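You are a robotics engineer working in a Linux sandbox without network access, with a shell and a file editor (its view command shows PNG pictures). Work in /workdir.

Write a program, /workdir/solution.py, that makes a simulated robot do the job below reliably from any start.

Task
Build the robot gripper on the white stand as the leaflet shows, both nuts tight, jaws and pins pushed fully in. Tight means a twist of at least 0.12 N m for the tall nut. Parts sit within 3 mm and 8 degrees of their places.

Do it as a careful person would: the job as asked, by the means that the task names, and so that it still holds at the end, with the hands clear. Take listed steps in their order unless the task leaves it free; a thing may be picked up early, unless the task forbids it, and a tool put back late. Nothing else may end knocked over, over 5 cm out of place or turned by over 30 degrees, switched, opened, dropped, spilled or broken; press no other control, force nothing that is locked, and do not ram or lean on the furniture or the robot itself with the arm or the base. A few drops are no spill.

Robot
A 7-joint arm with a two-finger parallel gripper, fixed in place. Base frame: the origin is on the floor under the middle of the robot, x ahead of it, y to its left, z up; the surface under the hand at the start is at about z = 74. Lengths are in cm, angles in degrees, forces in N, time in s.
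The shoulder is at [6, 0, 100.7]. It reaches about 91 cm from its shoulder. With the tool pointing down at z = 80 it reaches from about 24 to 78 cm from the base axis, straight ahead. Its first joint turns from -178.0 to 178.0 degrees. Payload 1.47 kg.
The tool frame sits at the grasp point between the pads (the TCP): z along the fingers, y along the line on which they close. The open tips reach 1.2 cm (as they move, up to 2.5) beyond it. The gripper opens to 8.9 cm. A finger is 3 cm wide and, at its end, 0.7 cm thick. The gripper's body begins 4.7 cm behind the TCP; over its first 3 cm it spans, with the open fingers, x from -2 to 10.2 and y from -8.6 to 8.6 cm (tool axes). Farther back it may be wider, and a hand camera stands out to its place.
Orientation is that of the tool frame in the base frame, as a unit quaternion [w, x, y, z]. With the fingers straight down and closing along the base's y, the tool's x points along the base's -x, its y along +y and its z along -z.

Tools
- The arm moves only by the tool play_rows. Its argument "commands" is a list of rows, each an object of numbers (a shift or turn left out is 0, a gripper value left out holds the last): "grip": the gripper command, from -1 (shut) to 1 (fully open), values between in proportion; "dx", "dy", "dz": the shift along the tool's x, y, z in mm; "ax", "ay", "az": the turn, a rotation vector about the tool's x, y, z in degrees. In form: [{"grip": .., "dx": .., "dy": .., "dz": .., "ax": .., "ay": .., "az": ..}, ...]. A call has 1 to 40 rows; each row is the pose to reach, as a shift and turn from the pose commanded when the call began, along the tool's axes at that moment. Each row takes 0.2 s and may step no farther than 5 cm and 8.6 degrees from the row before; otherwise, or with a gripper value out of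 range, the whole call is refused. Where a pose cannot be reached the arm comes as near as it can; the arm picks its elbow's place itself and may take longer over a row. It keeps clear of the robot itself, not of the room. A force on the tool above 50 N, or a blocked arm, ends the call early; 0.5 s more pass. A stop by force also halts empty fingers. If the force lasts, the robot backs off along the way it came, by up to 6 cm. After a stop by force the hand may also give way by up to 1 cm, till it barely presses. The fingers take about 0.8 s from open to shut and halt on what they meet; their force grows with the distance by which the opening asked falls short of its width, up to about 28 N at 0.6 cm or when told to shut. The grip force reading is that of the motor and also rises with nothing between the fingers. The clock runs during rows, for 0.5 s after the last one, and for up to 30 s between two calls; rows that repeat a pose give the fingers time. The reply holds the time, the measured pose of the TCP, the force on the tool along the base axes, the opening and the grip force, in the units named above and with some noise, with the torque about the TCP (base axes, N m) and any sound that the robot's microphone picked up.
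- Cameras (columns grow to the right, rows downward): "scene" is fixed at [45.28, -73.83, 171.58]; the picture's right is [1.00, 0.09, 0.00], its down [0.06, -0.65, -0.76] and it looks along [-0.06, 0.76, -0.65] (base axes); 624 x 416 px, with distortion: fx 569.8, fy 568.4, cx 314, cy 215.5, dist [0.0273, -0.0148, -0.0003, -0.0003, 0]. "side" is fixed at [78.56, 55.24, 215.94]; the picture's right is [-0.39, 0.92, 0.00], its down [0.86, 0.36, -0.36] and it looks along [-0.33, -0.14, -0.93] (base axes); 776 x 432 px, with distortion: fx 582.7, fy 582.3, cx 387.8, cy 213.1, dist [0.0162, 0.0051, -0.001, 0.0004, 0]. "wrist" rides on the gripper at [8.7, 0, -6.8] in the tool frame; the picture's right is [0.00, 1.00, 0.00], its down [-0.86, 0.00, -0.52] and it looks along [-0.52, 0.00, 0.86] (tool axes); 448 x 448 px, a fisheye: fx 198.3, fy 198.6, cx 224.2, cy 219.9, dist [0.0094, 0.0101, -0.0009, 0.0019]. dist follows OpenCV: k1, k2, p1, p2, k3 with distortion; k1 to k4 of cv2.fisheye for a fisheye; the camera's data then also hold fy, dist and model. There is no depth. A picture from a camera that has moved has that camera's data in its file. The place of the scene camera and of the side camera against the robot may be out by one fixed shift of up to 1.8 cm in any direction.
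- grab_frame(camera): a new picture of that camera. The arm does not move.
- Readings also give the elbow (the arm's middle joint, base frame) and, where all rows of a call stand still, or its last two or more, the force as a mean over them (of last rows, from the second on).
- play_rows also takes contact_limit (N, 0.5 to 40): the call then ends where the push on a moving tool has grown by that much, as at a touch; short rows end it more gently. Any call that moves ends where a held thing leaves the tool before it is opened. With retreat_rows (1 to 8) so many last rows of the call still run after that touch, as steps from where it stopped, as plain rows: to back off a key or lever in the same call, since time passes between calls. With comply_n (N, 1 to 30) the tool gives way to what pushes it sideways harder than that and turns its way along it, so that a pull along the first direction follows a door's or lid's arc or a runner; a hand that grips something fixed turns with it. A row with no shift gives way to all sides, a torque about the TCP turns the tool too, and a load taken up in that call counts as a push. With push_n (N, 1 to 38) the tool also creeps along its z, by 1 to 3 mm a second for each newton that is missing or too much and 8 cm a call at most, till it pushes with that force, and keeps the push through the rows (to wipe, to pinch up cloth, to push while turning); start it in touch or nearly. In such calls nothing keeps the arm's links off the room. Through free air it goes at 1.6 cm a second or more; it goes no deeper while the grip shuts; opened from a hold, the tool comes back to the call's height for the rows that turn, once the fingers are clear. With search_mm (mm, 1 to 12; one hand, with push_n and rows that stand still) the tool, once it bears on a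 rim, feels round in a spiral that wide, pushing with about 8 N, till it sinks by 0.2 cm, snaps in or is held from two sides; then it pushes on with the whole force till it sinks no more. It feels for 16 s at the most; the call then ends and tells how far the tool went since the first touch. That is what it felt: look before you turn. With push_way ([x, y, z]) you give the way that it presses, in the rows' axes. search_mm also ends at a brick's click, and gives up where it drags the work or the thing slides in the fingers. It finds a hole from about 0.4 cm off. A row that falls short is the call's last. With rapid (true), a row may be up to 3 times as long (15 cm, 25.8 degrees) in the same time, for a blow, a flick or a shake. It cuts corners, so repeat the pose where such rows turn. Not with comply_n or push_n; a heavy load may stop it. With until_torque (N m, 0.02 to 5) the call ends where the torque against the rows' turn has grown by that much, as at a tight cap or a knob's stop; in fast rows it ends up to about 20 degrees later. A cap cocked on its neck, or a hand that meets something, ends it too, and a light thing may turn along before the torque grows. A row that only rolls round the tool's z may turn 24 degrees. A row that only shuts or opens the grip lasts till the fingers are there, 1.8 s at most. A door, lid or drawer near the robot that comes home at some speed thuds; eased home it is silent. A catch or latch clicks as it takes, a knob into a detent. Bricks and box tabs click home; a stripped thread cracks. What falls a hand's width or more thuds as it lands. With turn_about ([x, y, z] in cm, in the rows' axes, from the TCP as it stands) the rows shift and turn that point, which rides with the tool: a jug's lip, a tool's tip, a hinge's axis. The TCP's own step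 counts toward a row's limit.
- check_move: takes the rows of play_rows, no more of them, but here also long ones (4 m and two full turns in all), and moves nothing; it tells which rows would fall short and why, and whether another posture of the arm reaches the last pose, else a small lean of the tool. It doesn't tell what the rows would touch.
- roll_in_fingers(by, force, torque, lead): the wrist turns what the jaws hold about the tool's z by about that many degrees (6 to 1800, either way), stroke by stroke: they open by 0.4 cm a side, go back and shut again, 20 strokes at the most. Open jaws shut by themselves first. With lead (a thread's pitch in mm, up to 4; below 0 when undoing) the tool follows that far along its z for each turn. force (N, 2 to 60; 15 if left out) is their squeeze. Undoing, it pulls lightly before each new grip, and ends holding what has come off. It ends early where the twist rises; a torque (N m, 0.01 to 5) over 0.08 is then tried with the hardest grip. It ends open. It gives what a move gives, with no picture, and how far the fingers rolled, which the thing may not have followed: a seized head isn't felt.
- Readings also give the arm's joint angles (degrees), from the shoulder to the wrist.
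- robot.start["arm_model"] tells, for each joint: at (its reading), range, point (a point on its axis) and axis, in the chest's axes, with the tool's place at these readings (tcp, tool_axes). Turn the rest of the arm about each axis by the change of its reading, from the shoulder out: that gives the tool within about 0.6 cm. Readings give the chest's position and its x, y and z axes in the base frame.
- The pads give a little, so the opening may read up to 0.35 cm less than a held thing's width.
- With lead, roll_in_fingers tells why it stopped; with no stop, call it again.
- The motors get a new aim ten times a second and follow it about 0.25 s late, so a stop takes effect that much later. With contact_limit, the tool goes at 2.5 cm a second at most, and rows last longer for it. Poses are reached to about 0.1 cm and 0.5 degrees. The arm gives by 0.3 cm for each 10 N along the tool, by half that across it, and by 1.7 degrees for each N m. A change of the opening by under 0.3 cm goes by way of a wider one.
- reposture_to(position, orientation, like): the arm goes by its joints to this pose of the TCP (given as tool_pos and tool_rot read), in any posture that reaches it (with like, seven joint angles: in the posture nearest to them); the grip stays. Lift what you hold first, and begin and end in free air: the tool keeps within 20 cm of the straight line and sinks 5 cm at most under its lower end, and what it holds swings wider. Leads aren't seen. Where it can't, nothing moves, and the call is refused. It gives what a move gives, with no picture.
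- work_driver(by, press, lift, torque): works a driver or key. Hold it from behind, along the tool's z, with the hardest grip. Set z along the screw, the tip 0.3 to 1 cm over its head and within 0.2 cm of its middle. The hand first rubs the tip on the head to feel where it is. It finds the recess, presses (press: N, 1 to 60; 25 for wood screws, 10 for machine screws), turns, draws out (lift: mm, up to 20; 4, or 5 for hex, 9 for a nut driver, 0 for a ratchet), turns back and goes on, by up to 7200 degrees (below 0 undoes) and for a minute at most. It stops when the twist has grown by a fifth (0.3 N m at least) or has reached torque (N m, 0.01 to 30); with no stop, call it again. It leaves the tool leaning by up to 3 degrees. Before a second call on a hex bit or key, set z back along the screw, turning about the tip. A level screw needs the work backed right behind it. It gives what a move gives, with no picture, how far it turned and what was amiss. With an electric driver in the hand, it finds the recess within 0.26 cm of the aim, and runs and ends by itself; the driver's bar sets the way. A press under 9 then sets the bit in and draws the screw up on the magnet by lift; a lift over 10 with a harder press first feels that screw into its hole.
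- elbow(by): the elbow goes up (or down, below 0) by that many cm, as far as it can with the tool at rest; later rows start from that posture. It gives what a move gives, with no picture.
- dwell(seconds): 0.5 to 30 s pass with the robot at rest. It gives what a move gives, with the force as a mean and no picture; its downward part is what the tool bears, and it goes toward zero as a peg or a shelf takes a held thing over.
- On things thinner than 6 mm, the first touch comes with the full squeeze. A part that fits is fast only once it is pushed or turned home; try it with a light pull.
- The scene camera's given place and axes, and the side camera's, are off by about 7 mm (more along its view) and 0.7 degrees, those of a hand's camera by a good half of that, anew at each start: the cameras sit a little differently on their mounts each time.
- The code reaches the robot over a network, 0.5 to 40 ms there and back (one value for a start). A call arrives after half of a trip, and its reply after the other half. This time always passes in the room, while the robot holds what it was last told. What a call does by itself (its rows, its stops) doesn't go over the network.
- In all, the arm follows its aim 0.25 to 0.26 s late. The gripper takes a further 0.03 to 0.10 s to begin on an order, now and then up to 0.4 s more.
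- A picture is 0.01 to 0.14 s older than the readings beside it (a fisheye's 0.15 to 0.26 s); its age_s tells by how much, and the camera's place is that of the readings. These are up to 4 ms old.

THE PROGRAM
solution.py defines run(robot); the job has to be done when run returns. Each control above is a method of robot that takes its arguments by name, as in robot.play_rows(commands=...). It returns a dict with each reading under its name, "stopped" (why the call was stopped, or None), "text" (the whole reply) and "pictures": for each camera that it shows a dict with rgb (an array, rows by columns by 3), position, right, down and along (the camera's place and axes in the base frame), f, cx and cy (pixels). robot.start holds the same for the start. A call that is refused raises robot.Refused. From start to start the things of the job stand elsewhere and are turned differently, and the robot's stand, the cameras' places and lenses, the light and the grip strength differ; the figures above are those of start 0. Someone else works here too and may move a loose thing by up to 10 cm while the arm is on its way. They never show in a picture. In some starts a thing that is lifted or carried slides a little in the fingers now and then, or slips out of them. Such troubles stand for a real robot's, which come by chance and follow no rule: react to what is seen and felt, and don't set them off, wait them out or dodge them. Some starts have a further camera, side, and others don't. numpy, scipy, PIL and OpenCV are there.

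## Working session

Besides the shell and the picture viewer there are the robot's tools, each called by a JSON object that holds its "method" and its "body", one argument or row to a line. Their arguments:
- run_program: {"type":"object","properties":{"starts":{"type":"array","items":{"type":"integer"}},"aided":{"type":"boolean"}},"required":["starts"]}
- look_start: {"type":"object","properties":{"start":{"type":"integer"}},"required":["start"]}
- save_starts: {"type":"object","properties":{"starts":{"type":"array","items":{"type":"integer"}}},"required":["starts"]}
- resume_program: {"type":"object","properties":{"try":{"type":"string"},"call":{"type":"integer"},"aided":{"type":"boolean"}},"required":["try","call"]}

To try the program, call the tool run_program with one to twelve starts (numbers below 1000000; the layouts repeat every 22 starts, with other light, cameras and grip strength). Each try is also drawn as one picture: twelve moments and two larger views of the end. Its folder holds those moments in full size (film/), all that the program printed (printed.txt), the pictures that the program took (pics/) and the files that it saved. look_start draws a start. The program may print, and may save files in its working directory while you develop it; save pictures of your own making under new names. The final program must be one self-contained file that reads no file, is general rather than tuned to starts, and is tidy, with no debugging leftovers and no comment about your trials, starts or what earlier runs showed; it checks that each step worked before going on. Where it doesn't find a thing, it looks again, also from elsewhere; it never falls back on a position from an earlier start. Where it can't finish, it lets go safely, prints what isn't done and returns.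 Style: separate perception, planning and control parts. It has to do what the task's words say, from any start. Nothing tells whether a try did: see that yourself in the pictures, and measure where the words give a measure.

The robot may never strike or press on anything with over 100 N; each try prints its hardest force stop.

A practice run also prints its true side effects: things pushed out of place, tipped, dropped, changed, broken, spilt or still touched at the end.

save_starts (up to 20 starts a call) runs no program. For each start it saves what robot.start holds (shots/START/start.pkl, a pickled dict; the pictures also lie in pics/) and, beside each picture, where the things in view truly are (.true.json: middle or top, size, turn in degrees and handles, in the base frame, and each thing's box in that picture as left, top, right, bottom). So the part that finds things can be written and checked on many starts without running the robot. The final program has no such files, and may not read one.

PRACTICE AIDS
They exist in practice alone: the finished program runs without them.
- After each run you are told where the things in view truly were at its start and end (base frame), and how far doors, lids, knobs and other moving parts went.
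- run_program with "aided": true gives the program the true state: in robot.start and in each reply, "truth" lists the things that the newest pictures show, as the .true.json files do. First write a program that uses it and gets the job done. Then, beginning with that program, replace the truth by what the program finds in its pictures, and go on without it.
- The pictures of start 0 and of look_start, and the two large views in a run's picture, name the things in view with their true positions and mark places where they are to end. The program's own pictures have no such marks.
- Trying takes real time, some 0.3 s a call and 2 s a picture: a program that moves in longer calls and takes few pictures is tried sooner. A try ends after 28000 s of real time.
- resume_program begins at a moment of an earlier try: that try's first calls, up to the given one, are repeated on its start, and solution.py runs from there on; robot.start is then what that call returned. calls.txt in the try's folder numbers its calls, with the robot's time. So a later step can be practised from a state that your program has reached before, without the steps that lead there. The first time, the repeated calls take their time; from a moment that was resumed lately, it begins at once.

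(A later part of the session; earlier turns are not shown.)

View /workdir/pics/v.png

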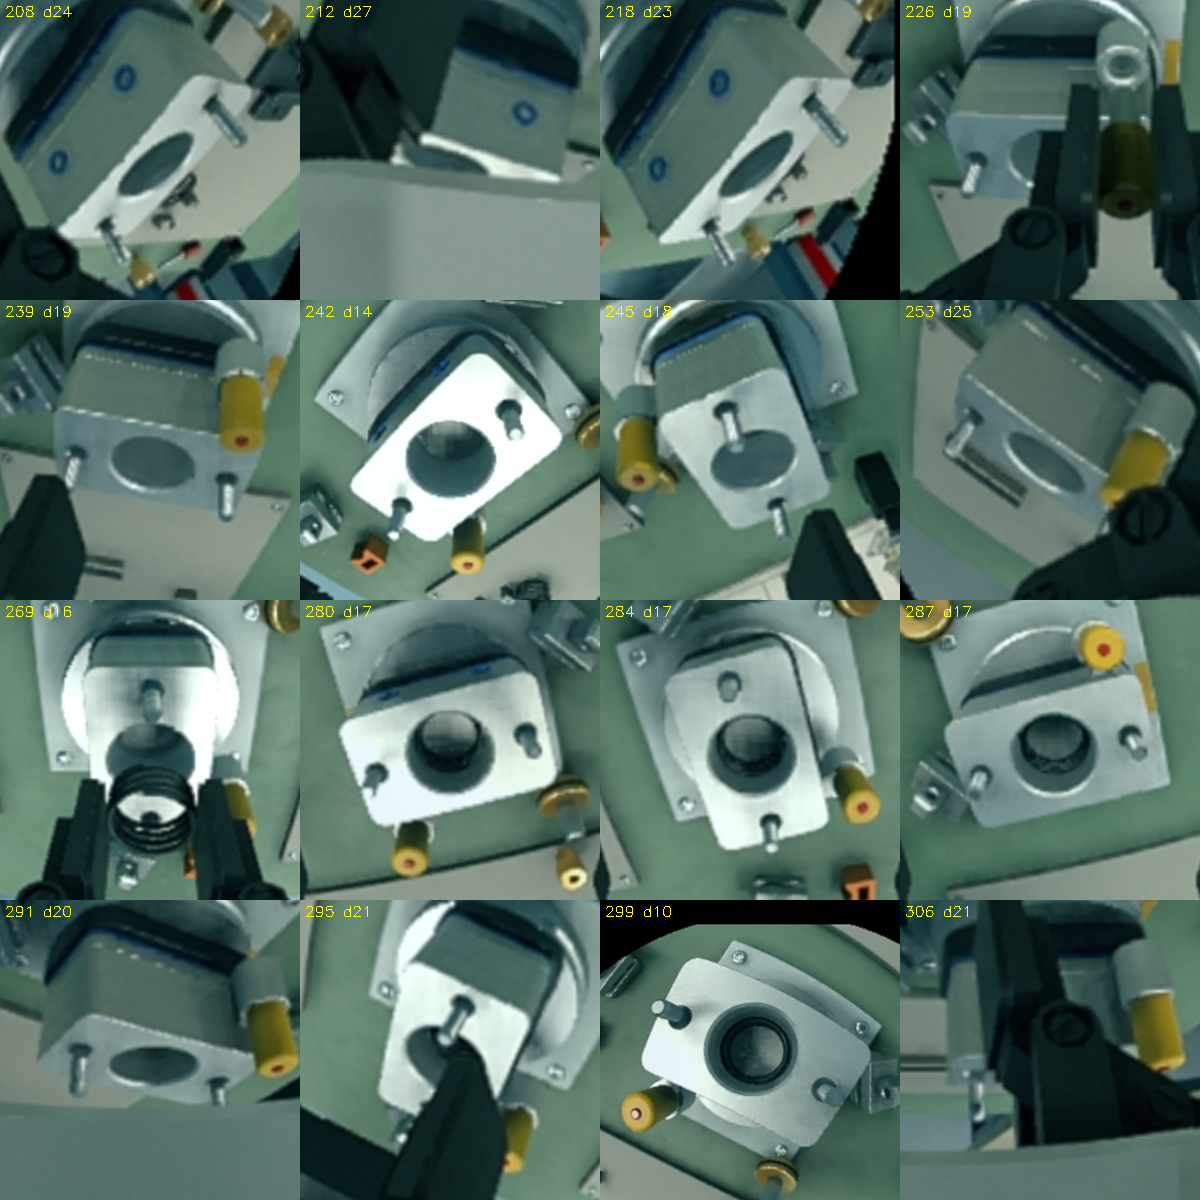

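{"method": "run_program", "body": {
  "starts": [3014,3015,3016,3017,3018,3019,3020,3021,3022,3023,3024]
}}

```text
start 3014: the program ran to its end; ended at 1794 s after 968 calls; force stops 0; side effects: none; picture: runs/030_start3014/film.png
truly, at the start (base frame, cm): adapter plate middle [32.5, 56.6, 75.3], turned 112.0 degrees; flat gasket middle [19.1, 54.6, 75.6], turned -39.0 degrees; gripper housing middle [15.1, 74.1, 76.6], turned 88.0 degrees; return spring middle [24.6, 42.8, 75.4], turned -150.0 degrees; gripper piston middle [20.4, 32.4, 75.7], turned 149.0 degrees; piston sensor middle [11.7, 41.2, 76.2], turned 0.0 degrees; jaw guide middle [64.3, 3.7, 75.0], turned -140.0 degrees; base jaw middle [70.1, 23.8, 76.0], turned -48.0 degrees; gripper finger middle [42.4, 48.5, 77.1], turned 48.0 degrees; locking pin middle [46.5, 16.6, 75.5], turned -64.0 degrees; finger pad middle [46.9, 37.7, 75.4], turned 59.0 degrees; base jaw middle [18.7, 39.2, 76.5], turned -167.0 degrees; gripper finger middle [31.6, 25.5, 75.0], turned 46.0 degrees; locking pin middle [55.3, 24.8, 75.5], turned 69.0 degrees; finger pad middle [59.6, 37.9, 75.0], turned -66.0 degrees; tall nut middle [52.7, -1.7, 75.3], turned 3.0 degrees
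truly, at the end (base frame, cm): adapter plate middle [34.7, 38.9, 77.5], turned 135.0 degrees; flat gasket middle [34.7, 38.9, 78.2], turned -45.0 degrees; gripper housing middle [35.4, 38.2, 80.1], turned -45.0 degrees; return spring middle [34.7, 39.0, 79.7], turned 102.0 degrees; gripper piston middle [34.7, 38.9, 82.2], turned 137.0 degrees; piston sensor middle [35.3, 34.5, 80.9], turned 58.0 degrees; jaw guide middle [34.7, 38.9, 82.9], turned -45.0 degrees; base jaw middle [33.0, 40.6, 84.6], turned -45.0 degrees; gripper finger middle [36.3, 37.3, 88.0], turned -45.0 degrees; locking pin middle [32.6, 40.2, 85.7], turned -50.0 degrees; finger pad middle [35.9, 37.8, 90.4], turned -45.0 degrees; base jaw middle [36.3, 37.3, 84.6], turned 135.0 degrees; gripper finger middle [33.0, 40.7, 88.0], turned 135.0 degrees; locking pin middle [35.9, 36.9, 85.7], turned -45.0 degrees; finger pad middle [33.5, 40.3, 90.4], turned 135.0 degrees; tall nut middle [36.8, 41.0, 83.9], turned 49.0 degrees
The gripper is built.

start 3015: the program ran to its end; ended at 1142 s after 731 calls; force stops 0; side effects: none; picture: runs/030_start3015/film.png
truly, at the start (base frame, cm): adapter plate middle [50.0, 12.9, 75.5], turned -122.0 degrees; flat gasket middle [49.4, 27.6, 75.8], turned -95.0 degrees; gripper housing middle [33.5, 28.3, 76.0], turned 21.0 degrees; return spring middle [37.4, 14.0, 75.4], turned 61.0 degrees; gripper piston middle [30.9, 8.7, 75.7], turned -50.0 degrees; piston sensor middle [66.9, 35.9, 76.2], turned -94.0 degrees; jaw guide middle [43.1, -45.9, 75.0], turned -105.0 degrees; base jaw middle [59.4, -7.7, 76.0], turned 72.0 degrees; gripper finger middle [65.2, -31.9, 77.1], turned 1.0 degrees; locking pin middle [37.9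, -20.7, 75.5], turned -150.0 degrees; finger pad middle [33.3, 3.4, 75.0], turned -76.0 degrees; base jaw middle [48.4, -28.2, 76.8], turned 73.0 degrees; gripper finger middle [53.2, -20.1, 77.9], turned 23.0 degrees; locking pin middle [61.9, 3.2, 74.7], turned 171.0 degrees; finger pad middle [61.7, -21.8, 75.0], turned 141.0 degrees; tall nut middle [55.0, 3.6, 75.3], turned -34.0 degrees
truly, at the end (base frame, cm): adapter plate middle [47.0, 3.0, 77.5], turned -90.0 degrees; flat gasket middle [47.0, 2.9, 78.2], turned -90.0 degrees; gripper housing middle [47.0, 1.9, 80.1], turned -91.0 degrees; return spring middle [47.1, 2.8, 79.7], turned 14.0 degrees; gripper piston middle [47.0, 2.9, 82.2], turned -63.0 degrees; piston sensor middle [44.4, -0.6, 80.9], turned 152.0 degrees; jaw guide middle [47.0, 2.9, 82.9], turned 90.0 degrees; base jaw middle [59.4, -7.7, 76.0], turned 72.0 degrees; gripper finger middle [65.2, -31.9, 77.1], turned 1.0 degrees; locking pin middle [37.9, -20.7, 75.5], turned -150.0 degrees; finger pad middle [33.3, 3.4, 75.0], turned -76.0 degrees; base jaw middle [48.4, -28.2, 76.8], turned 73.0 degrees; gripper finger middle [53.2, -20.1, 77.9], turned 23.0 degrees; locking pin middle [64.1, 9.9, 74.7], turned 107.0 degrees; finger pad middle [61.7, -21.8, 75.0], turned 141.0 degrees; tall nut middle [66.8, -1.5, 74.8], turned 175.0 degrees
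housing: the part has slipped out of the fingers
front nut: the part has slipped out of the fingers
front nut: the hand has no room at the nut
back nut: the nut is not where it was seen
back nut: the hand has no room at the nut
back nut: the hand has no room at the nut
back nut: the hand has no room at the nut
back nut: the hand has no room at the nut
back nut: the hand has no room at the nut
back nut: the hand has no room at the nut
back nut: the hand has no room at the nut
back nut: the hand has no room at the nut
back nut: the hand has no room at the nut
back nut: the hand has no room at the nut
back nut: the hand has no room at the nut
back nut: the hand has no room at the nut
back nut: the hand has no room at the nut
Not done: back nut, right jaw, left jaw, right finger, left finger, right pin, left pin, right pad, left pad

start 3016: the program ran to its end; ended at 2059 s after 1202 calls; force stops 0; side effects: none; picture: runs/030_start3016/film.png
truly, at the start (base frame, cm): adapter plate middle [11.5, 44.5, 75.1], turned -50.0 degrees; flat gasket middle [21.9, 56.8, 75.6], turned -38.0 degrees; gripper housing middle [8.1, 54.0, 76.6], turned 52.0 degrees; return spring middle [4.4, 65.9, 74.8], turned -156.0 degrees; gripper piston middle [42.1, 47.3, 75.7], turned 161.0 degrees; piston sensor middle [17.6, 36.1, 76.2], turned 79.0 degrees; jaw guide middle [54.5, 21.0, 75.8], turned -36.0 degrees; base jaw middle [32.0, 22.7, 76.0], turned 159.0 degrees; gripper finger middle [33.1, 20.7, 76.7], turned 135.0 degrees; locking pin middle [58.3, -0.8, 75.0], turned 17.0 degrees; finger pad middle [66.4, 3.2, 75.0], turned 25.0 degrees; base jaw middle [61.8, 34.7, 76.0], turned -141.0 degrees; gripper finger middle [30.6, 28.2, 77.1],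 turned 22.0 degrees; locking pin middle [75.5, 17.2, 74.7], turned -50.0 degrees; finger pad middle [48.8, 10.1, 75.8], turned -159.0 degrees; tall nut middle [40.1, 6.5, 75.3], turned -11.0 degrees
truly, at the end (base frame, cm): adapter plate middle [38.2, 35.4, 77.5], turned -45.0 degrees; flat gasket middle [38.2, 35.4, 78.2], turned -45.0 degrees; gripper housing middle [39.0, 34.6, 80.1], turned -45.0 degrees; return spring middle [38.3, 35.2, 79.7], turned 163.0 degrees; gripper piston middle [38.2, 35.4, 82.2], turned 114.0 degrees; piston sensor middle [38.9, 31.0, 80.9], turned -37.0 degrees; jaw guide middle [38.2, 35.3, 82.9], turned 135.0 degrees; base jaw middle [39.8, 33.8, 84.6], turned 135.0 degrees; gripper finger middle [36.5, 37.1, 88.0], turned 135.0 degrees; locking pin middle [36.1, 36.6, 85.7], turned -46.0 degrees; finger pad middle [36.9, 36.7, 90.4], turned 134.0 degrees; base jaw middle [36.5, 37.1, 84.6], turned 135.0 degrees; gripper finger middle [39.9, 33.8, 88.0], turned -45.0 degrees; locking pin middle [39.4, 33.4, 85.7], turned -47.0 degrees; finger pad middle [39.5, 34.2, 90.4], turned -45.0 degrees; tall nut middle [40.3, 37.5, 83.9], turned -8.0 degrees
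right jaw: the part has slipped out of the fingers
right jaw: the jaw is not where it was seen
right finger: the part has slipped out of the fingers
right pad: the part has slipped out of the fingers
left pad: the part has slipped out of the fingers
The gripper is built.

start 3017: the program ran to its end; ended at 1766 s after 972 calls; force stops 0; side effects: none; picture: runs/030_start3017/film.png
truly, at the start (base frame, cm): adapter plate middle [50.9, 38.7, 74.5], turned 144.0 degrees; flat gasket middle [29.6, 51.1, 75.6], turned -45.0 degrees; gripper housing middle [11.1, 48.3, 76.6], turned 105.0 degrees; return spring middle [47.2, 27.6, 75.5], turned -75.0 degrees; gripper piston middle [30.2, 74.9, 75.7], turned 69.0 degrees; piston sensor middle [30.2, 61.1, 76.2], turned 5.0 degrees; jaw guide middle [32.4, 24.3, 75.0], turned -16.0 degrees; base jaw middle [24.0, 44.2, 76.8], turned 85.0 degrees; gripper finger middle [63.0, -11.5, 77.1], turned 53.0 degrees; locking pin middle [73.8, 3.5, 74.7], turned -86.0 degrees; finger pad middle [52.8, 8.3, 75.8], turned 166.0 degrees; base jaw middle [69.4, 24.7, 76.0], turned -157.0 degrees; gripper finger middle [39.6, 17.2, 77.1], turned 35.0 degrees; locking pin middle [63.7, 17.5, 75.5], turned -43.0 degrees; finger pad middle [49.1, 2.8, 75.5], turned 84.0 degrees; tall nut middle [53.0, 22.8, 76.1], turned -131.0 degrees
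truly, at the end (base frame, cm): adapter plate middle [41.8, 31.8, 77.5], turned 135.0 degrees; flat gasket middle [41.8, 31.8, 78.2], turned 135.0 degrees; gripper housing middle [42.5, 31.1, 80.1], turned -45.0 degrees; return spring middle [41.8, 32.0, 79.7], turned -166.0 degrees; gripper piston middle [41.7, 31.9, 82.2], turned -57.0 degrees; piston sensor middle [42.4, 27.3, 80.9], turned 67.0 degrees; jaw guide middle [41.8, 31.8, 82.9], turned -45.0 degrees; base jaw middle [43.4, 30.3, 84.6], turned -45.0 degrees; gripper finger middle [40.1, 33.5, 88.0], turned 134.0 degrees; locking pin middle [39.6, 33.1, 85.7], turned -46.0 degrees; finger pad middle [43.0, 30.6, 90.4], turned -45.0 degrees; base jaw middle [40.1, 33.5, 84.6], turned 134.0 degrees; gripper finger middle [43.4, 30.3, 88.0], turned -45.0 degrees; locking pin middle [42.9, 29.8, 85.7], turned 137.0 degrees; finger pad middle [40.5, 33.1, 90.4], turned 134.0 degrees; tall nut middle [39.6, 29.7, 83.9], turned -136.0 degrees
right pad: the part has slipped out of the fingers
The gripper is built.

start 3018: the program ran to its end; ended at 1642 s after 923 calls; force stops 0; side effects: none; picture: runs/030_start3018/film.png
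truly, at the start (base frame, cm): adapter plate middle [29.0, 36.9, 75.0], turned 47.0 degrees; flat gasket middle [26.3, 58.3, 75.8], turned -39.0 degrees; gripper housing middle [18.0, 63.1, 76.6], turned 138.0 degrees; return spring middle [33.4, 68.0, 74.8], turned -53.0 degrees; gripper piston middle [26.8, 48.1, 76.5], turned 29.0 degrees; piston sensor middle [47.3, 50.9, 76.2], turned -4.0 degrees; jaw guide middle [77.9, 27.9, 75.0], turned 54.0 degrees; base jaw middle [32.3, 29.9, 76.0], turned -122.0 degrees; gripper finger middle [46.0, 11.1, 77.1], turned 172.0 degrees; locking pin middle [34.8, 43.7, 74.7], turned -68.0 degrees; finger pad middle [59.6, 1.5, 75.8], turned 51.0 degrees; base jaw middle [45.1, 26.5, 76.8], turned 156.0 degrees; gripper finger middle [51.8, 4.3, 77.1], turned 105.0 degrees; locking pin middle [56.6, 22.7, 75.5], turned -85.0 degrees; finger pad middle [73.4, 13.0, 75.4], turned 78.0 degrees; tall nut middle [62.6, 12.6, 76.1], turned 159.0 degrees
truly, at the end (base frame, cm): adapter plate middle [41.7, 38.9, 77.5], turned 135.0 degrees; flat gasket middle [41.7, 38.9, 78.2], turned -45.0 degrees; gripper housing middle [42.5, 38.1, 80.1], turned -46.0 degrees; return spring middle [41.7, 38.9, 79.7], turned -75.0 degrees; gripper piston middle [41.7, 38.9, 82.2], turned 10.0 degrees; piston sensor middle [42.3, 34.4, 80.9], turned 83.0 degrees; jaw guide middle [41.8, 38.9, 82.9], turned -45.0 degrees; base jaw middle [40.1, 40.6, 84.6], turned 135.0 degrees; gripper finger middle [43.3, 37.3, 88.0], turned -46.0 degrees; locking pin middle [42.9, 36.9, 85.7], turned -47.0 degrees; finger pad middle [40.5, 40.2, 90.4], turned 136.0 degrees; base jaw middle [43.3, 37.3, 84.6], turned 134.0 degrees; gripper finger middle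 [40.1, 40.6, 88.0], turned 135.0 degrees; locking pin middle [39.7, 40.1, 85.7], turned -46.0 degrees; finger pad middle [42.9, 37.8, 90.4], turned -46.0 degrees; tall nut middle [39.6, 36.8, 83.9], turned 163.0 degrees
The gripper is built.

start 3019: the program ran to its end; ended at 1758 s after 967 calls; force stops 0; side effects: none; picture: runs/030_start3019/film.png
truly, at the start (base frame, cm): adapter plate middle [37.3, 16.5, 74.5], turned 29.0 degrees; flat gasket middle [30.7, 48.4, 75.8], turned -45.0 degrees; gripper housing middle [16.9, 50.3, 76.6], turned -7.0 degrees; return spring middle [50.3, 19.5, 75.4], turned -44.0 degrees; gripper piston middle [35.8, 44.0, 76.5], turned 163.0 degrees; piston sensor middle [58.1, 36.0, 76.2], turned -44.0 degrees; jaw guide middle [66.0, 22.2, 75.7], turned 157.0 degrees; base jaw middle [32.8, 28.2, 76.4], turned -45.0 degrees; gripper finger middle [52.5, 38.9, 77.1], turned 154.0 degrees; locking pin middle [70.4, -1.5, 75.5], turned -21.0 degrees; finger pad middle [58.7, 31.1, 75.0], turned 10.0 degrees; base jaw middle [59.9, 13.8, 76.8], turned -173.0 degrees; gripper finger middle [84.3, 4.3, 75.0], turned 69.0 degrees; locking pin middle [66.6, -12.5, 74.7], turned -129.0 degrees; finger pad middle [83.0, -2.4, 75.0], turned 100.0 degrees; tall nut middle [58.9, -10.6, 75.3], turned 163.0 degrees
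truly, at the end (base frame, cm): adapter plate middle [45.3, 28.3, 77.5], turned 135.0 degrees; flat gasket middle [45.3, 28.3, 78.2], turned -45.0 degrees; gripper housing middle [46.1, 27.5, 80.1], turned -45.0 degrees; return spring middle [45.3, 28.3, 79.7], turned 26.0 degrees; gripper piston middle [45.2, 28.4, 82.3], turned 123.0 degrees; piston sensor middle [46.0, 23.8, 80.9], turned -6.0 degrees; jaw guide middle [45.2, 28.3, 82.9], turned 135.0 degrees; base jaw middle [46.9, 26.7, 84.6], turned -46.0 degrees; gripper finger middle [46.9, 26.7, 88.0], turned -46.0 degrees; locking pin middle [46.4, 26.3, 85.7], turned -44.0 degrees; finger pad middle [46.5, 27.1, 90.4], turned -46.0 degrees; base jaw middle [43.6, 30.1, 84.6], turned 135.0 degrees; gripper finger middle [43.6, 30.1, 88.0], turned 135.0 degrees; locking pin middle [43.1, 29.6, 85.7], turned -47.0 degrees; finger pad middle [44.0, 29.7, 90.4], turned 135.0 degrees; tall nut middle [47.4, 30.4, 83.9], turned 177.0 degrees
The gripper is built.

start 3020: the program ran to its end; ended at 2182 s after 1264 calls; force stops 0; side effects: none; picture: runs/030_start3020/film.png
truly, at the start (base frame, cm): adapter plate middle [57.9, -3.0, 75.3], turned -39.0 degrees; flat gasket middle [61.0, 7.5, 75.8], turned -90.0 degrees; gripper housing middle [57.2, 16.0, 76.6], turned -119.0 degrees; return spring middle [43.0, 15.4, 74.8], turned 165.0 degrees; gripper piston middle [71.8, 15.9, 75.7], turned 121.0 degrees; piston sensor middle [42.7, -21.7, 76.2], turned 11.0 degrees; jaw guide middle [61.0, -35.5, 75.8], turned -90.0 degrees; base jaw middle [66.6, -17.1, 76.0], turned 127.0 degrees; gripper finger middle [48.1, -34.4, 77.9], turned -15.0 degrees; locking pin middle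 [41.4, -30.7, 74.7], turned -177.0 degrees; finger pad middle [40.1, -48.1, 75.0], turned 172.0 degrees; base jaw middle [41.3, -63.2, 76.0], turned 8.0 degrees; gripper finger middle [58.6, -47.5, 77.9], turned -151.0 degrees; locking pin middle [46.3, -59.9, 74.7], turned 2.0 degrees; finger pad middle [54.3, -41.4, 75.8], turned 7.0 degrees; tall nut middle [53.7, -12.8, 76.3], turned -7.0 degrees
truly, at the end (base frame, cm): adapter plate middle [57.0, -17.1, 77.5], turned -90.0 degrees; flat gasket middle [57.0, -17.1, 78.2], turned -90.0 degrees; gripper housing middle [57.0, -18.1, 80.1], turned -90.0 degrees; return spring middle [57.1, -17.0, 79.8], turned -105.0 degrees; gripper piston middle [57.0, -17.0, 82.3], turned 91.0 degrees; piston sensor middle [54.3, -20.7, 80.9], turned -55.0 degrees; jaw guide middle [56.9, -17.0, 82.9], turned -90.0 degrees; base jaw middle [56.9, -19.3, 84.6], turned 89.0 degrees; gripper finger middle [57.0, -19.3, 88.0], turned -91.0 degrees; locking pin middle [56.3, -19.3, 85.7], turned -86.0 degrees; finger pad middle [57.0, -15.2, 90.4], turned 90.0 degrees; base jaw middle [57.0, -14.6, 84.6], turned -90.0 degrees; gripper finger middle [57.0, -14.6, 88.0], turned 90.0 degrees; locking pin middle [56.3, -14.6, 85.7], turned -106.0 degrees; finger pad middle [57.0, -18.7, 90.4], turned -91.0 degrees; tall nut middle [54.0, -17.0, 83.9], turned -4.0 degrees
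housing: the housing is not where it was seen
spring: the part has slipped out of the fingers
left jaw: the part has slipped out of the fingers
left jaw: the part has slid too far in the fingers
The gripper is built.

start 3021: the program ran to its end; ended at 1787 s after 1004 calls; force stops 0; side effects: none; picture: runs/030_start3021/film.png
truly, at the start (base frame, cm): adapter plate middle [30.0, 55.9, 75.3], turned -142.0 degrees; flat gasket middle [23.7, 62.6, 75.8], turned -45.0 degrees; gripper housing middle [20.8, 71.3, 76.6], turned 49.0 degrees; return spring middle [12.9, 64.5, 75.6], turned 102.0 degrees; gripper piston middle [7.6, 52.3, 75.7], turned -73.0 degrees; piston sensor middle [43.6, 48.3, 74.7], turned -71.0 degrees; jaw guide middle [48.8, 44.8, 75.6], turned 43.0 degrees; base jaw middle [48.7, 29.2, 76.8], turned 180.0 degrees; gripper finger middle [25.5, 32.4, 77.1], turned -86.0 degrees; locking pin middle [35.9, 33.5, 74.7], turned 52.0 degrees; finger pad middle [70.1, 43.2, 75.0], turned 159.0 degrees; base jaw middle [60.9, 20.5, 76.8], turned -173.0 degrees; gripper finger middle [61.5, 1.9, 77.1], turned 124.0 degrees; locking pin middle [67.7, 29.7, 76.0], turned 175.0 degrees; finger pad middle [73.2, 8.7, 75.0], turned -41.0 degrees; tall nut middle [64.6, 5.5, 75.3], turned -176.0 degrees
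truly, at the end (base frame, cm): adapter plate middle [38.2, 42.5, 77.5], turned 135.0 degrees; flat gasket middle [38.2, 42.5, 78.2], turned -45.0 degrees; gripper housing middle [39.0, 41.7, 80.1], turned -45.0 degrees; return spring middle [38.2, 42.5, 79.7], turned 72.0 degrees; gripper piston middle [38.2, 42.5, 82.2], turned -101.0 degrees; piston sensor middle [38.9, 38.0, 80.9], turned 23.0 degrees; jaw guide middle [38.2, 42.5, 82.9], turned -45.0 degrees; base jaw middle [39.8, 40.9, 84.6], turned -45.0 degrees; gripper finger middle [39.8, 40.9, 88.0], turned -45.0 degrees; locking pin middle [39.4, 40.4, 85.7], turned 135.0 degrees; finger pad middle [39.4, 41.3, 90.4], turned -46.0 degrees; base jaw middle [36.5, 44.1, 84.6], turned -44.0 degrees; gripper finger middle [36.6, 44.2, 88.0], turned 136.0 degrees; locking pin middle [36.1, 43.7, 85.7], turned 135.0 degrees; finger pad middle [37.0, 43.8, 90.4], turned 136.0 degrees; tall nut middle [40.3, 44.6, 83.9], turned -153.0 degrees
The gripper is built.

start 3022: the program ran to its end; ended at 1862 s after 1030 calls; force stops 0; side effects: none; picture: runs/030_start3022/film.png
truly, at the start (base frame, cm): adapter plate middle [28.2, 33.4, 75.0], turned 74.0 degrees; flat gasket middle [37.6, 47.5, 75.8], turned -27.0 degrees; gripper housing middle [20.2, 50.9, 76.6], turned -127.0 degrees; return spring middle [40.3, 38.3, 75.6], turned 163.0 degrees; gripper piston middle [38.0, 21.8, 75.7], turned 3.0 degrees; piston sensor middle [38.1, 33.7, 77.0], turned -50.0 degrees; jaw guide middle [79.8, -2.1, 75.6], turned 79.0 degrees; base jaw middle [50.7, 10.8, 76.8], turned -70.0 degrees; gripper finger middle [63.0, 31.9, 77.1], turned -149.0 degrees; locking pin middle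 [51.4, 3.3, 74.7], turned -13.0 degrees; finger pad middle [44.8, 16.7, 75.0], turned 108.0 degrees; base jaw middle [62.6, 16.2, 76.8], turned 92.0 degrees; gripper finger middle [59.9, 25.3, 75.8], turned -168.0 degrees; locking pin middle [57.5, 39.5, 74.7], turned -76.0 degrees; finger pad middle [77.5, 9.1, 75.8], turned 83.0 degrees; tall nut middle [57.6, -2.6, 75.3], turned 76.0 degrees
truly, at the end (base frame, cm): adapter plate middle [52.3, 28.3, 77.5], turned 135.0 degrees; flat gasket middle [52.3, 28.3, 78.2], turned -45.0 degrees; gripper housing middle [53.1, 27.5, 80.1], turned -45.0 degrees; return spring middle [52.3, 28.4, 79.7], turned 176.0 degrees; gripper piston middle [52.3, 28.4, 82.2], turned -9.0 degrees; piston sensor middle [53.0, 23.9, 80.9], turned -141.0 degrees; jaw guide middle [52.3, 28.3, 82.9], turned -45.0 degrees; base jaw middle [50.6, 30.1, 84.6], turned -45.0 degrees; gripper finger middle [53.9, 26.7, 88.0], turned -46.0 degrees; locking pin middle [50.2, 29.6, 85.7], turned -45.0 degrees; finger pad middle [53.5, 27.1, 90.4], turned -46.0 degrees; base jaw middle [53.9, 26.7, 84.6], turned -46.0 degrees; gripper finger middle [50.6, 30.1, 88.0], turned 136.0 degrees; locking pin middle [53.5, 26.3, 85.7], turned -45.0 degrees; finger pad middle [51.0, 29.7, 90.4], turned 136.0 degrees; tall nut middle [54.4, 30.4, 83.9], turned 84.0 degrees
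back nut: the nut is not where it was seen
The gripper is built.

start 3023: the program ran to its end; ended at 1772 s after 1026 calls; force stops 0; side effects: none; picture: runs/030_start3023/film.png
truly, at the start (base frame, cm): adapter plate middle [40.0, 29.2, 75.1], turned -44.0 degrees; flat gasket middle [37.3, 48.6, 75.8], turned -44.0 degrees; gripper housing middle [32.1, 59.5, 76.6], turned -102.0 degrees; return spring middle [26.9, 48.1, 75.6], turned 93.0 degrees; gripper piston middle [62.8, 31.3, 75.7], turned -154.0 degrees; piston sensor middle [43.2, 23.6, 76.2], turned -115.0 degrees; jaw guide middle [48.1, 17.1, 75.5], turned -140.0 degrees; base jaw middle [50.2, 7.1, 76.0], turned -64.0 degrees; gripper finger middle [81.2, -6.9, 77.1], turned 175.0 degrees; locking pin middle [70.6, 8.6, 75.5], turned -131.0 degrees; finger pad middle [56.6, 0.3, 75.0], turned -61.0 degrees; base jaw middle [61.0, 20.9, 76.8], turned 11.0 degrees; gripper finger middle [65.8, -8.8, 77.1], turned 73.0 degrees; locking pin middle [69.7, -13.7, 74.7], turned 103.0 degrees; finger pad middle [72.0, 24.8, 75.4], turned -30.0 degrees; tall nut middle [78.4, -1.1, 76.1], turned -137.0 degrees
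truly, at the end (base frame, cm): adapter plate middle [52.3, 28.3, 77.5], turned -45.0 degrees; flat gasket middle [52.4, 28.3, 78.2], turned -45.0 degrees; gripper housing middle [53.1, 27.5, 80.1], turned -45.0 degrees; return spring middle [52.4, 28.2, 79.7], turned 62.0 degrees; gripper piston middle [52.3, 28.3, 82.2], turned -160.0 degrees; piston sensor middle [53.0, 23.9, 80.9], turned 156.0 degrees; jaw guide middle [52.4, 28.2, 82.9], turned 135.0 degrees; base jaw middle [50.7, 30.0, 84.6], turned 136.0 degrees; gripper finger middle [50.7, 30.0, 88.0], turned 136.0 degrees; locking pin middle [53.5, 26.2, 85.7], turned -45.0 degrees; finger pad middle [51.1, 29.5, 90.4], turned 136.0 degrees; base jaw middle [54.0, 26.7, 84.6], turned -45.0 degrees; gripper finger middle [54.0, 26.7, 88.0], turned -45.0 degrees; locking pin middle [50.2, 29.5, 85.7], turned -39.0 degrees; finger pad middle [53.6, 27.1, 90.4], turned -45.0 degrees; tall nut middle [54.4, 30.4, 83.9], turned -101.0 degrees
left pin: the part has slipped out of the fingers
The gripper is built.

start 3024: the program ran to its end; ended at 1737 s after 972 calls; force stops 0; side effects: none; picture: runs/030_start3024/film.png
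truly, at the start (base frame, cm): adapter plate middle [48.4, 13.5, 75.3], turned -90.0 degrees; flat gasket middle [49.2, 20.9, 75.8], turned -90.0 degrees; gripper housing middle [37.0, 31.6, 76.6], turned 12.0 degrees; return spring middle [40.9, 7.6, 75.3], turned 5.0 degrees; gripper piston middle [56.8, 31.0, 76.5], turned 18.0 degrees; piston sensor middle [29.5, -4.2, 76.2], turned 132.0 degrees; jaw guide middle [37.6, -6.5, 75.5], turned 141.0 degrees; base jaw middle [34.8, 3.4, 76.0], turned 149.0 degrees; gripper finger middle [27.7, -38.1, 75.1], turned -135.0 degrees; locking pin middle [46.6, 5.4, 74.7], turned -60.0 degrees; finger pad middle [30.6, -24.1, 75.0], turned 63.0 degrees; base jaw middle [47.1, -50.5, 76.0], turned -52.0 degrees; gripper finger middle [50.2, -26.5, 77.9], turned 50.0 degrees; locking pin middle [60.3, -8.0, 74.7], turned -148.0 degrees; finger pad middle [40.7, -30.6, 75.8], turned 110.0 degrees; tall nut middle [45.3, -25.3, 76.1], turned -146.0 degrees
truly, at the end (base frame, cm): adapter plate middle [47.1, -2.0, 77.5], turned -90.0 degrees; flat gasket middle [46.9, -2.0, 78.2], turned 90.0 degrees; gripper housing middle [47.1, -3.1, 80.1], turned -89.0 degrees; return spring middle [47.0, -1.9, 79.7], turned 103.0 degrees; gripper piston middle [47.0, -2.0, 82.2], turned -12.0 degrees; piston sensor middle [44.4, -5.7, 80.9], turned 53.0 degrees; jaw guide middle [47.0, -2.1, 82.9], turned -90.0 degrees; base jaw middle [47.0, -4.3, 84.6], turned -90.0 degrees; gripper finger middle [47.1, 0.3, 88.0], turned 89.0 degrees; locking pin middle [46.4, 0.3, 85.7], turned 73.0 degrees; finger pad middle [47.1, -3.8, 90.4], turned -90.0 degrees; base jaw middle [47.0, 0.3, 84.6], turned -91.0 degrees; gripper finger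 middle [47.1, -4.3, 88.0], turned -90.0 degrees; locking pin middle [46.4, -4.3, 85.7], turned -89.0 degrees; finger pad middle [47.1, -0.2, 90.4], turned 89.0 degrees; tall nut middle [50.0, -2.0, 83.9], turned -130.0 degrees
front nut: the nut is not where it was seen
The gripper is built.
```

View /workdir/runs/030_start3015/film.png

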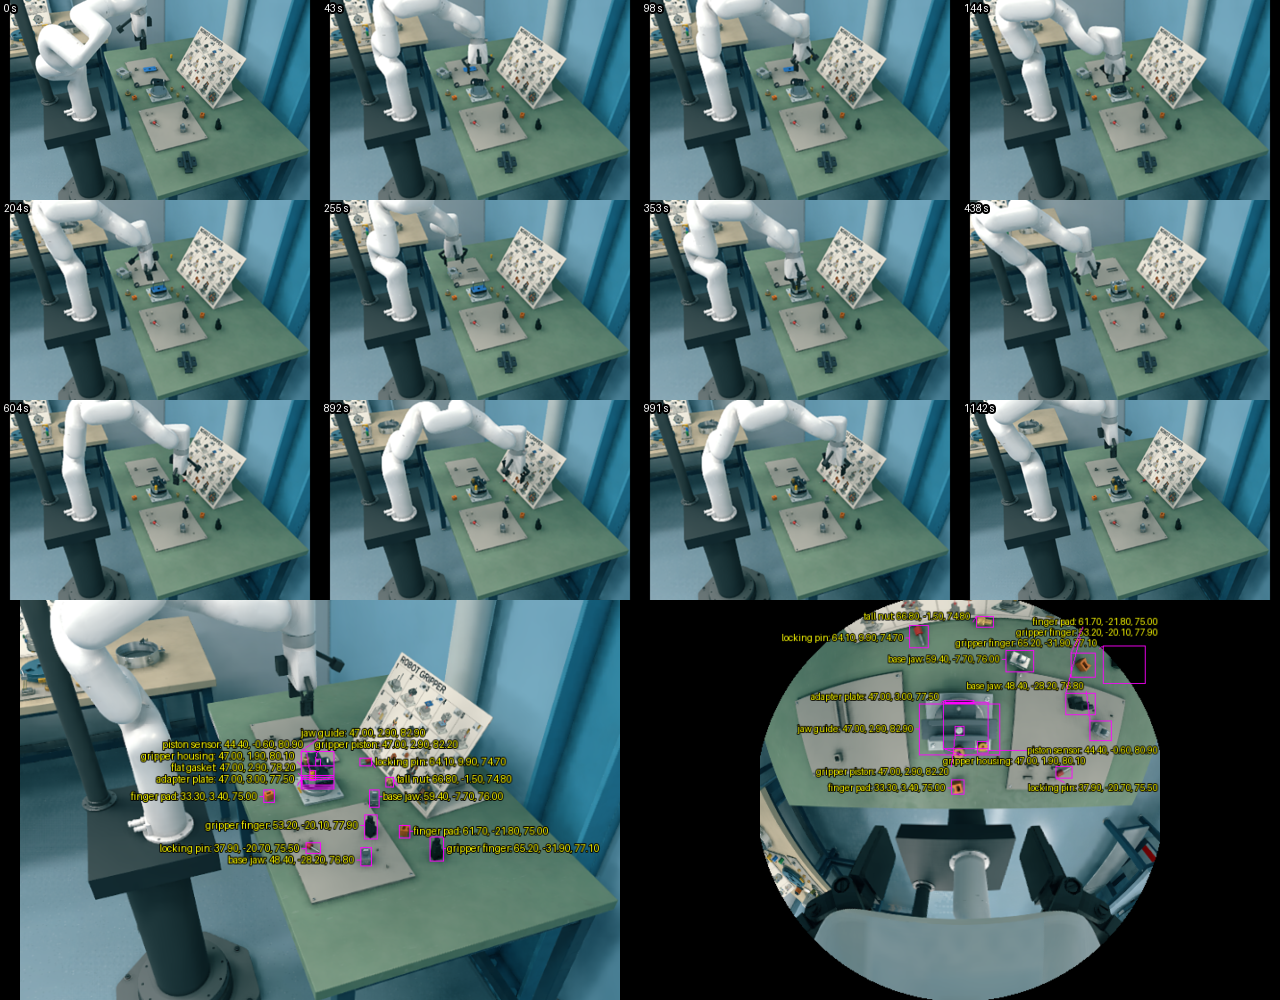

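```bash
cd /workdir; cd dev; python3 zoom.py 030_start3015 66.8 -1.5 74.8 400 800 12 8
```

```text
(no output)
```

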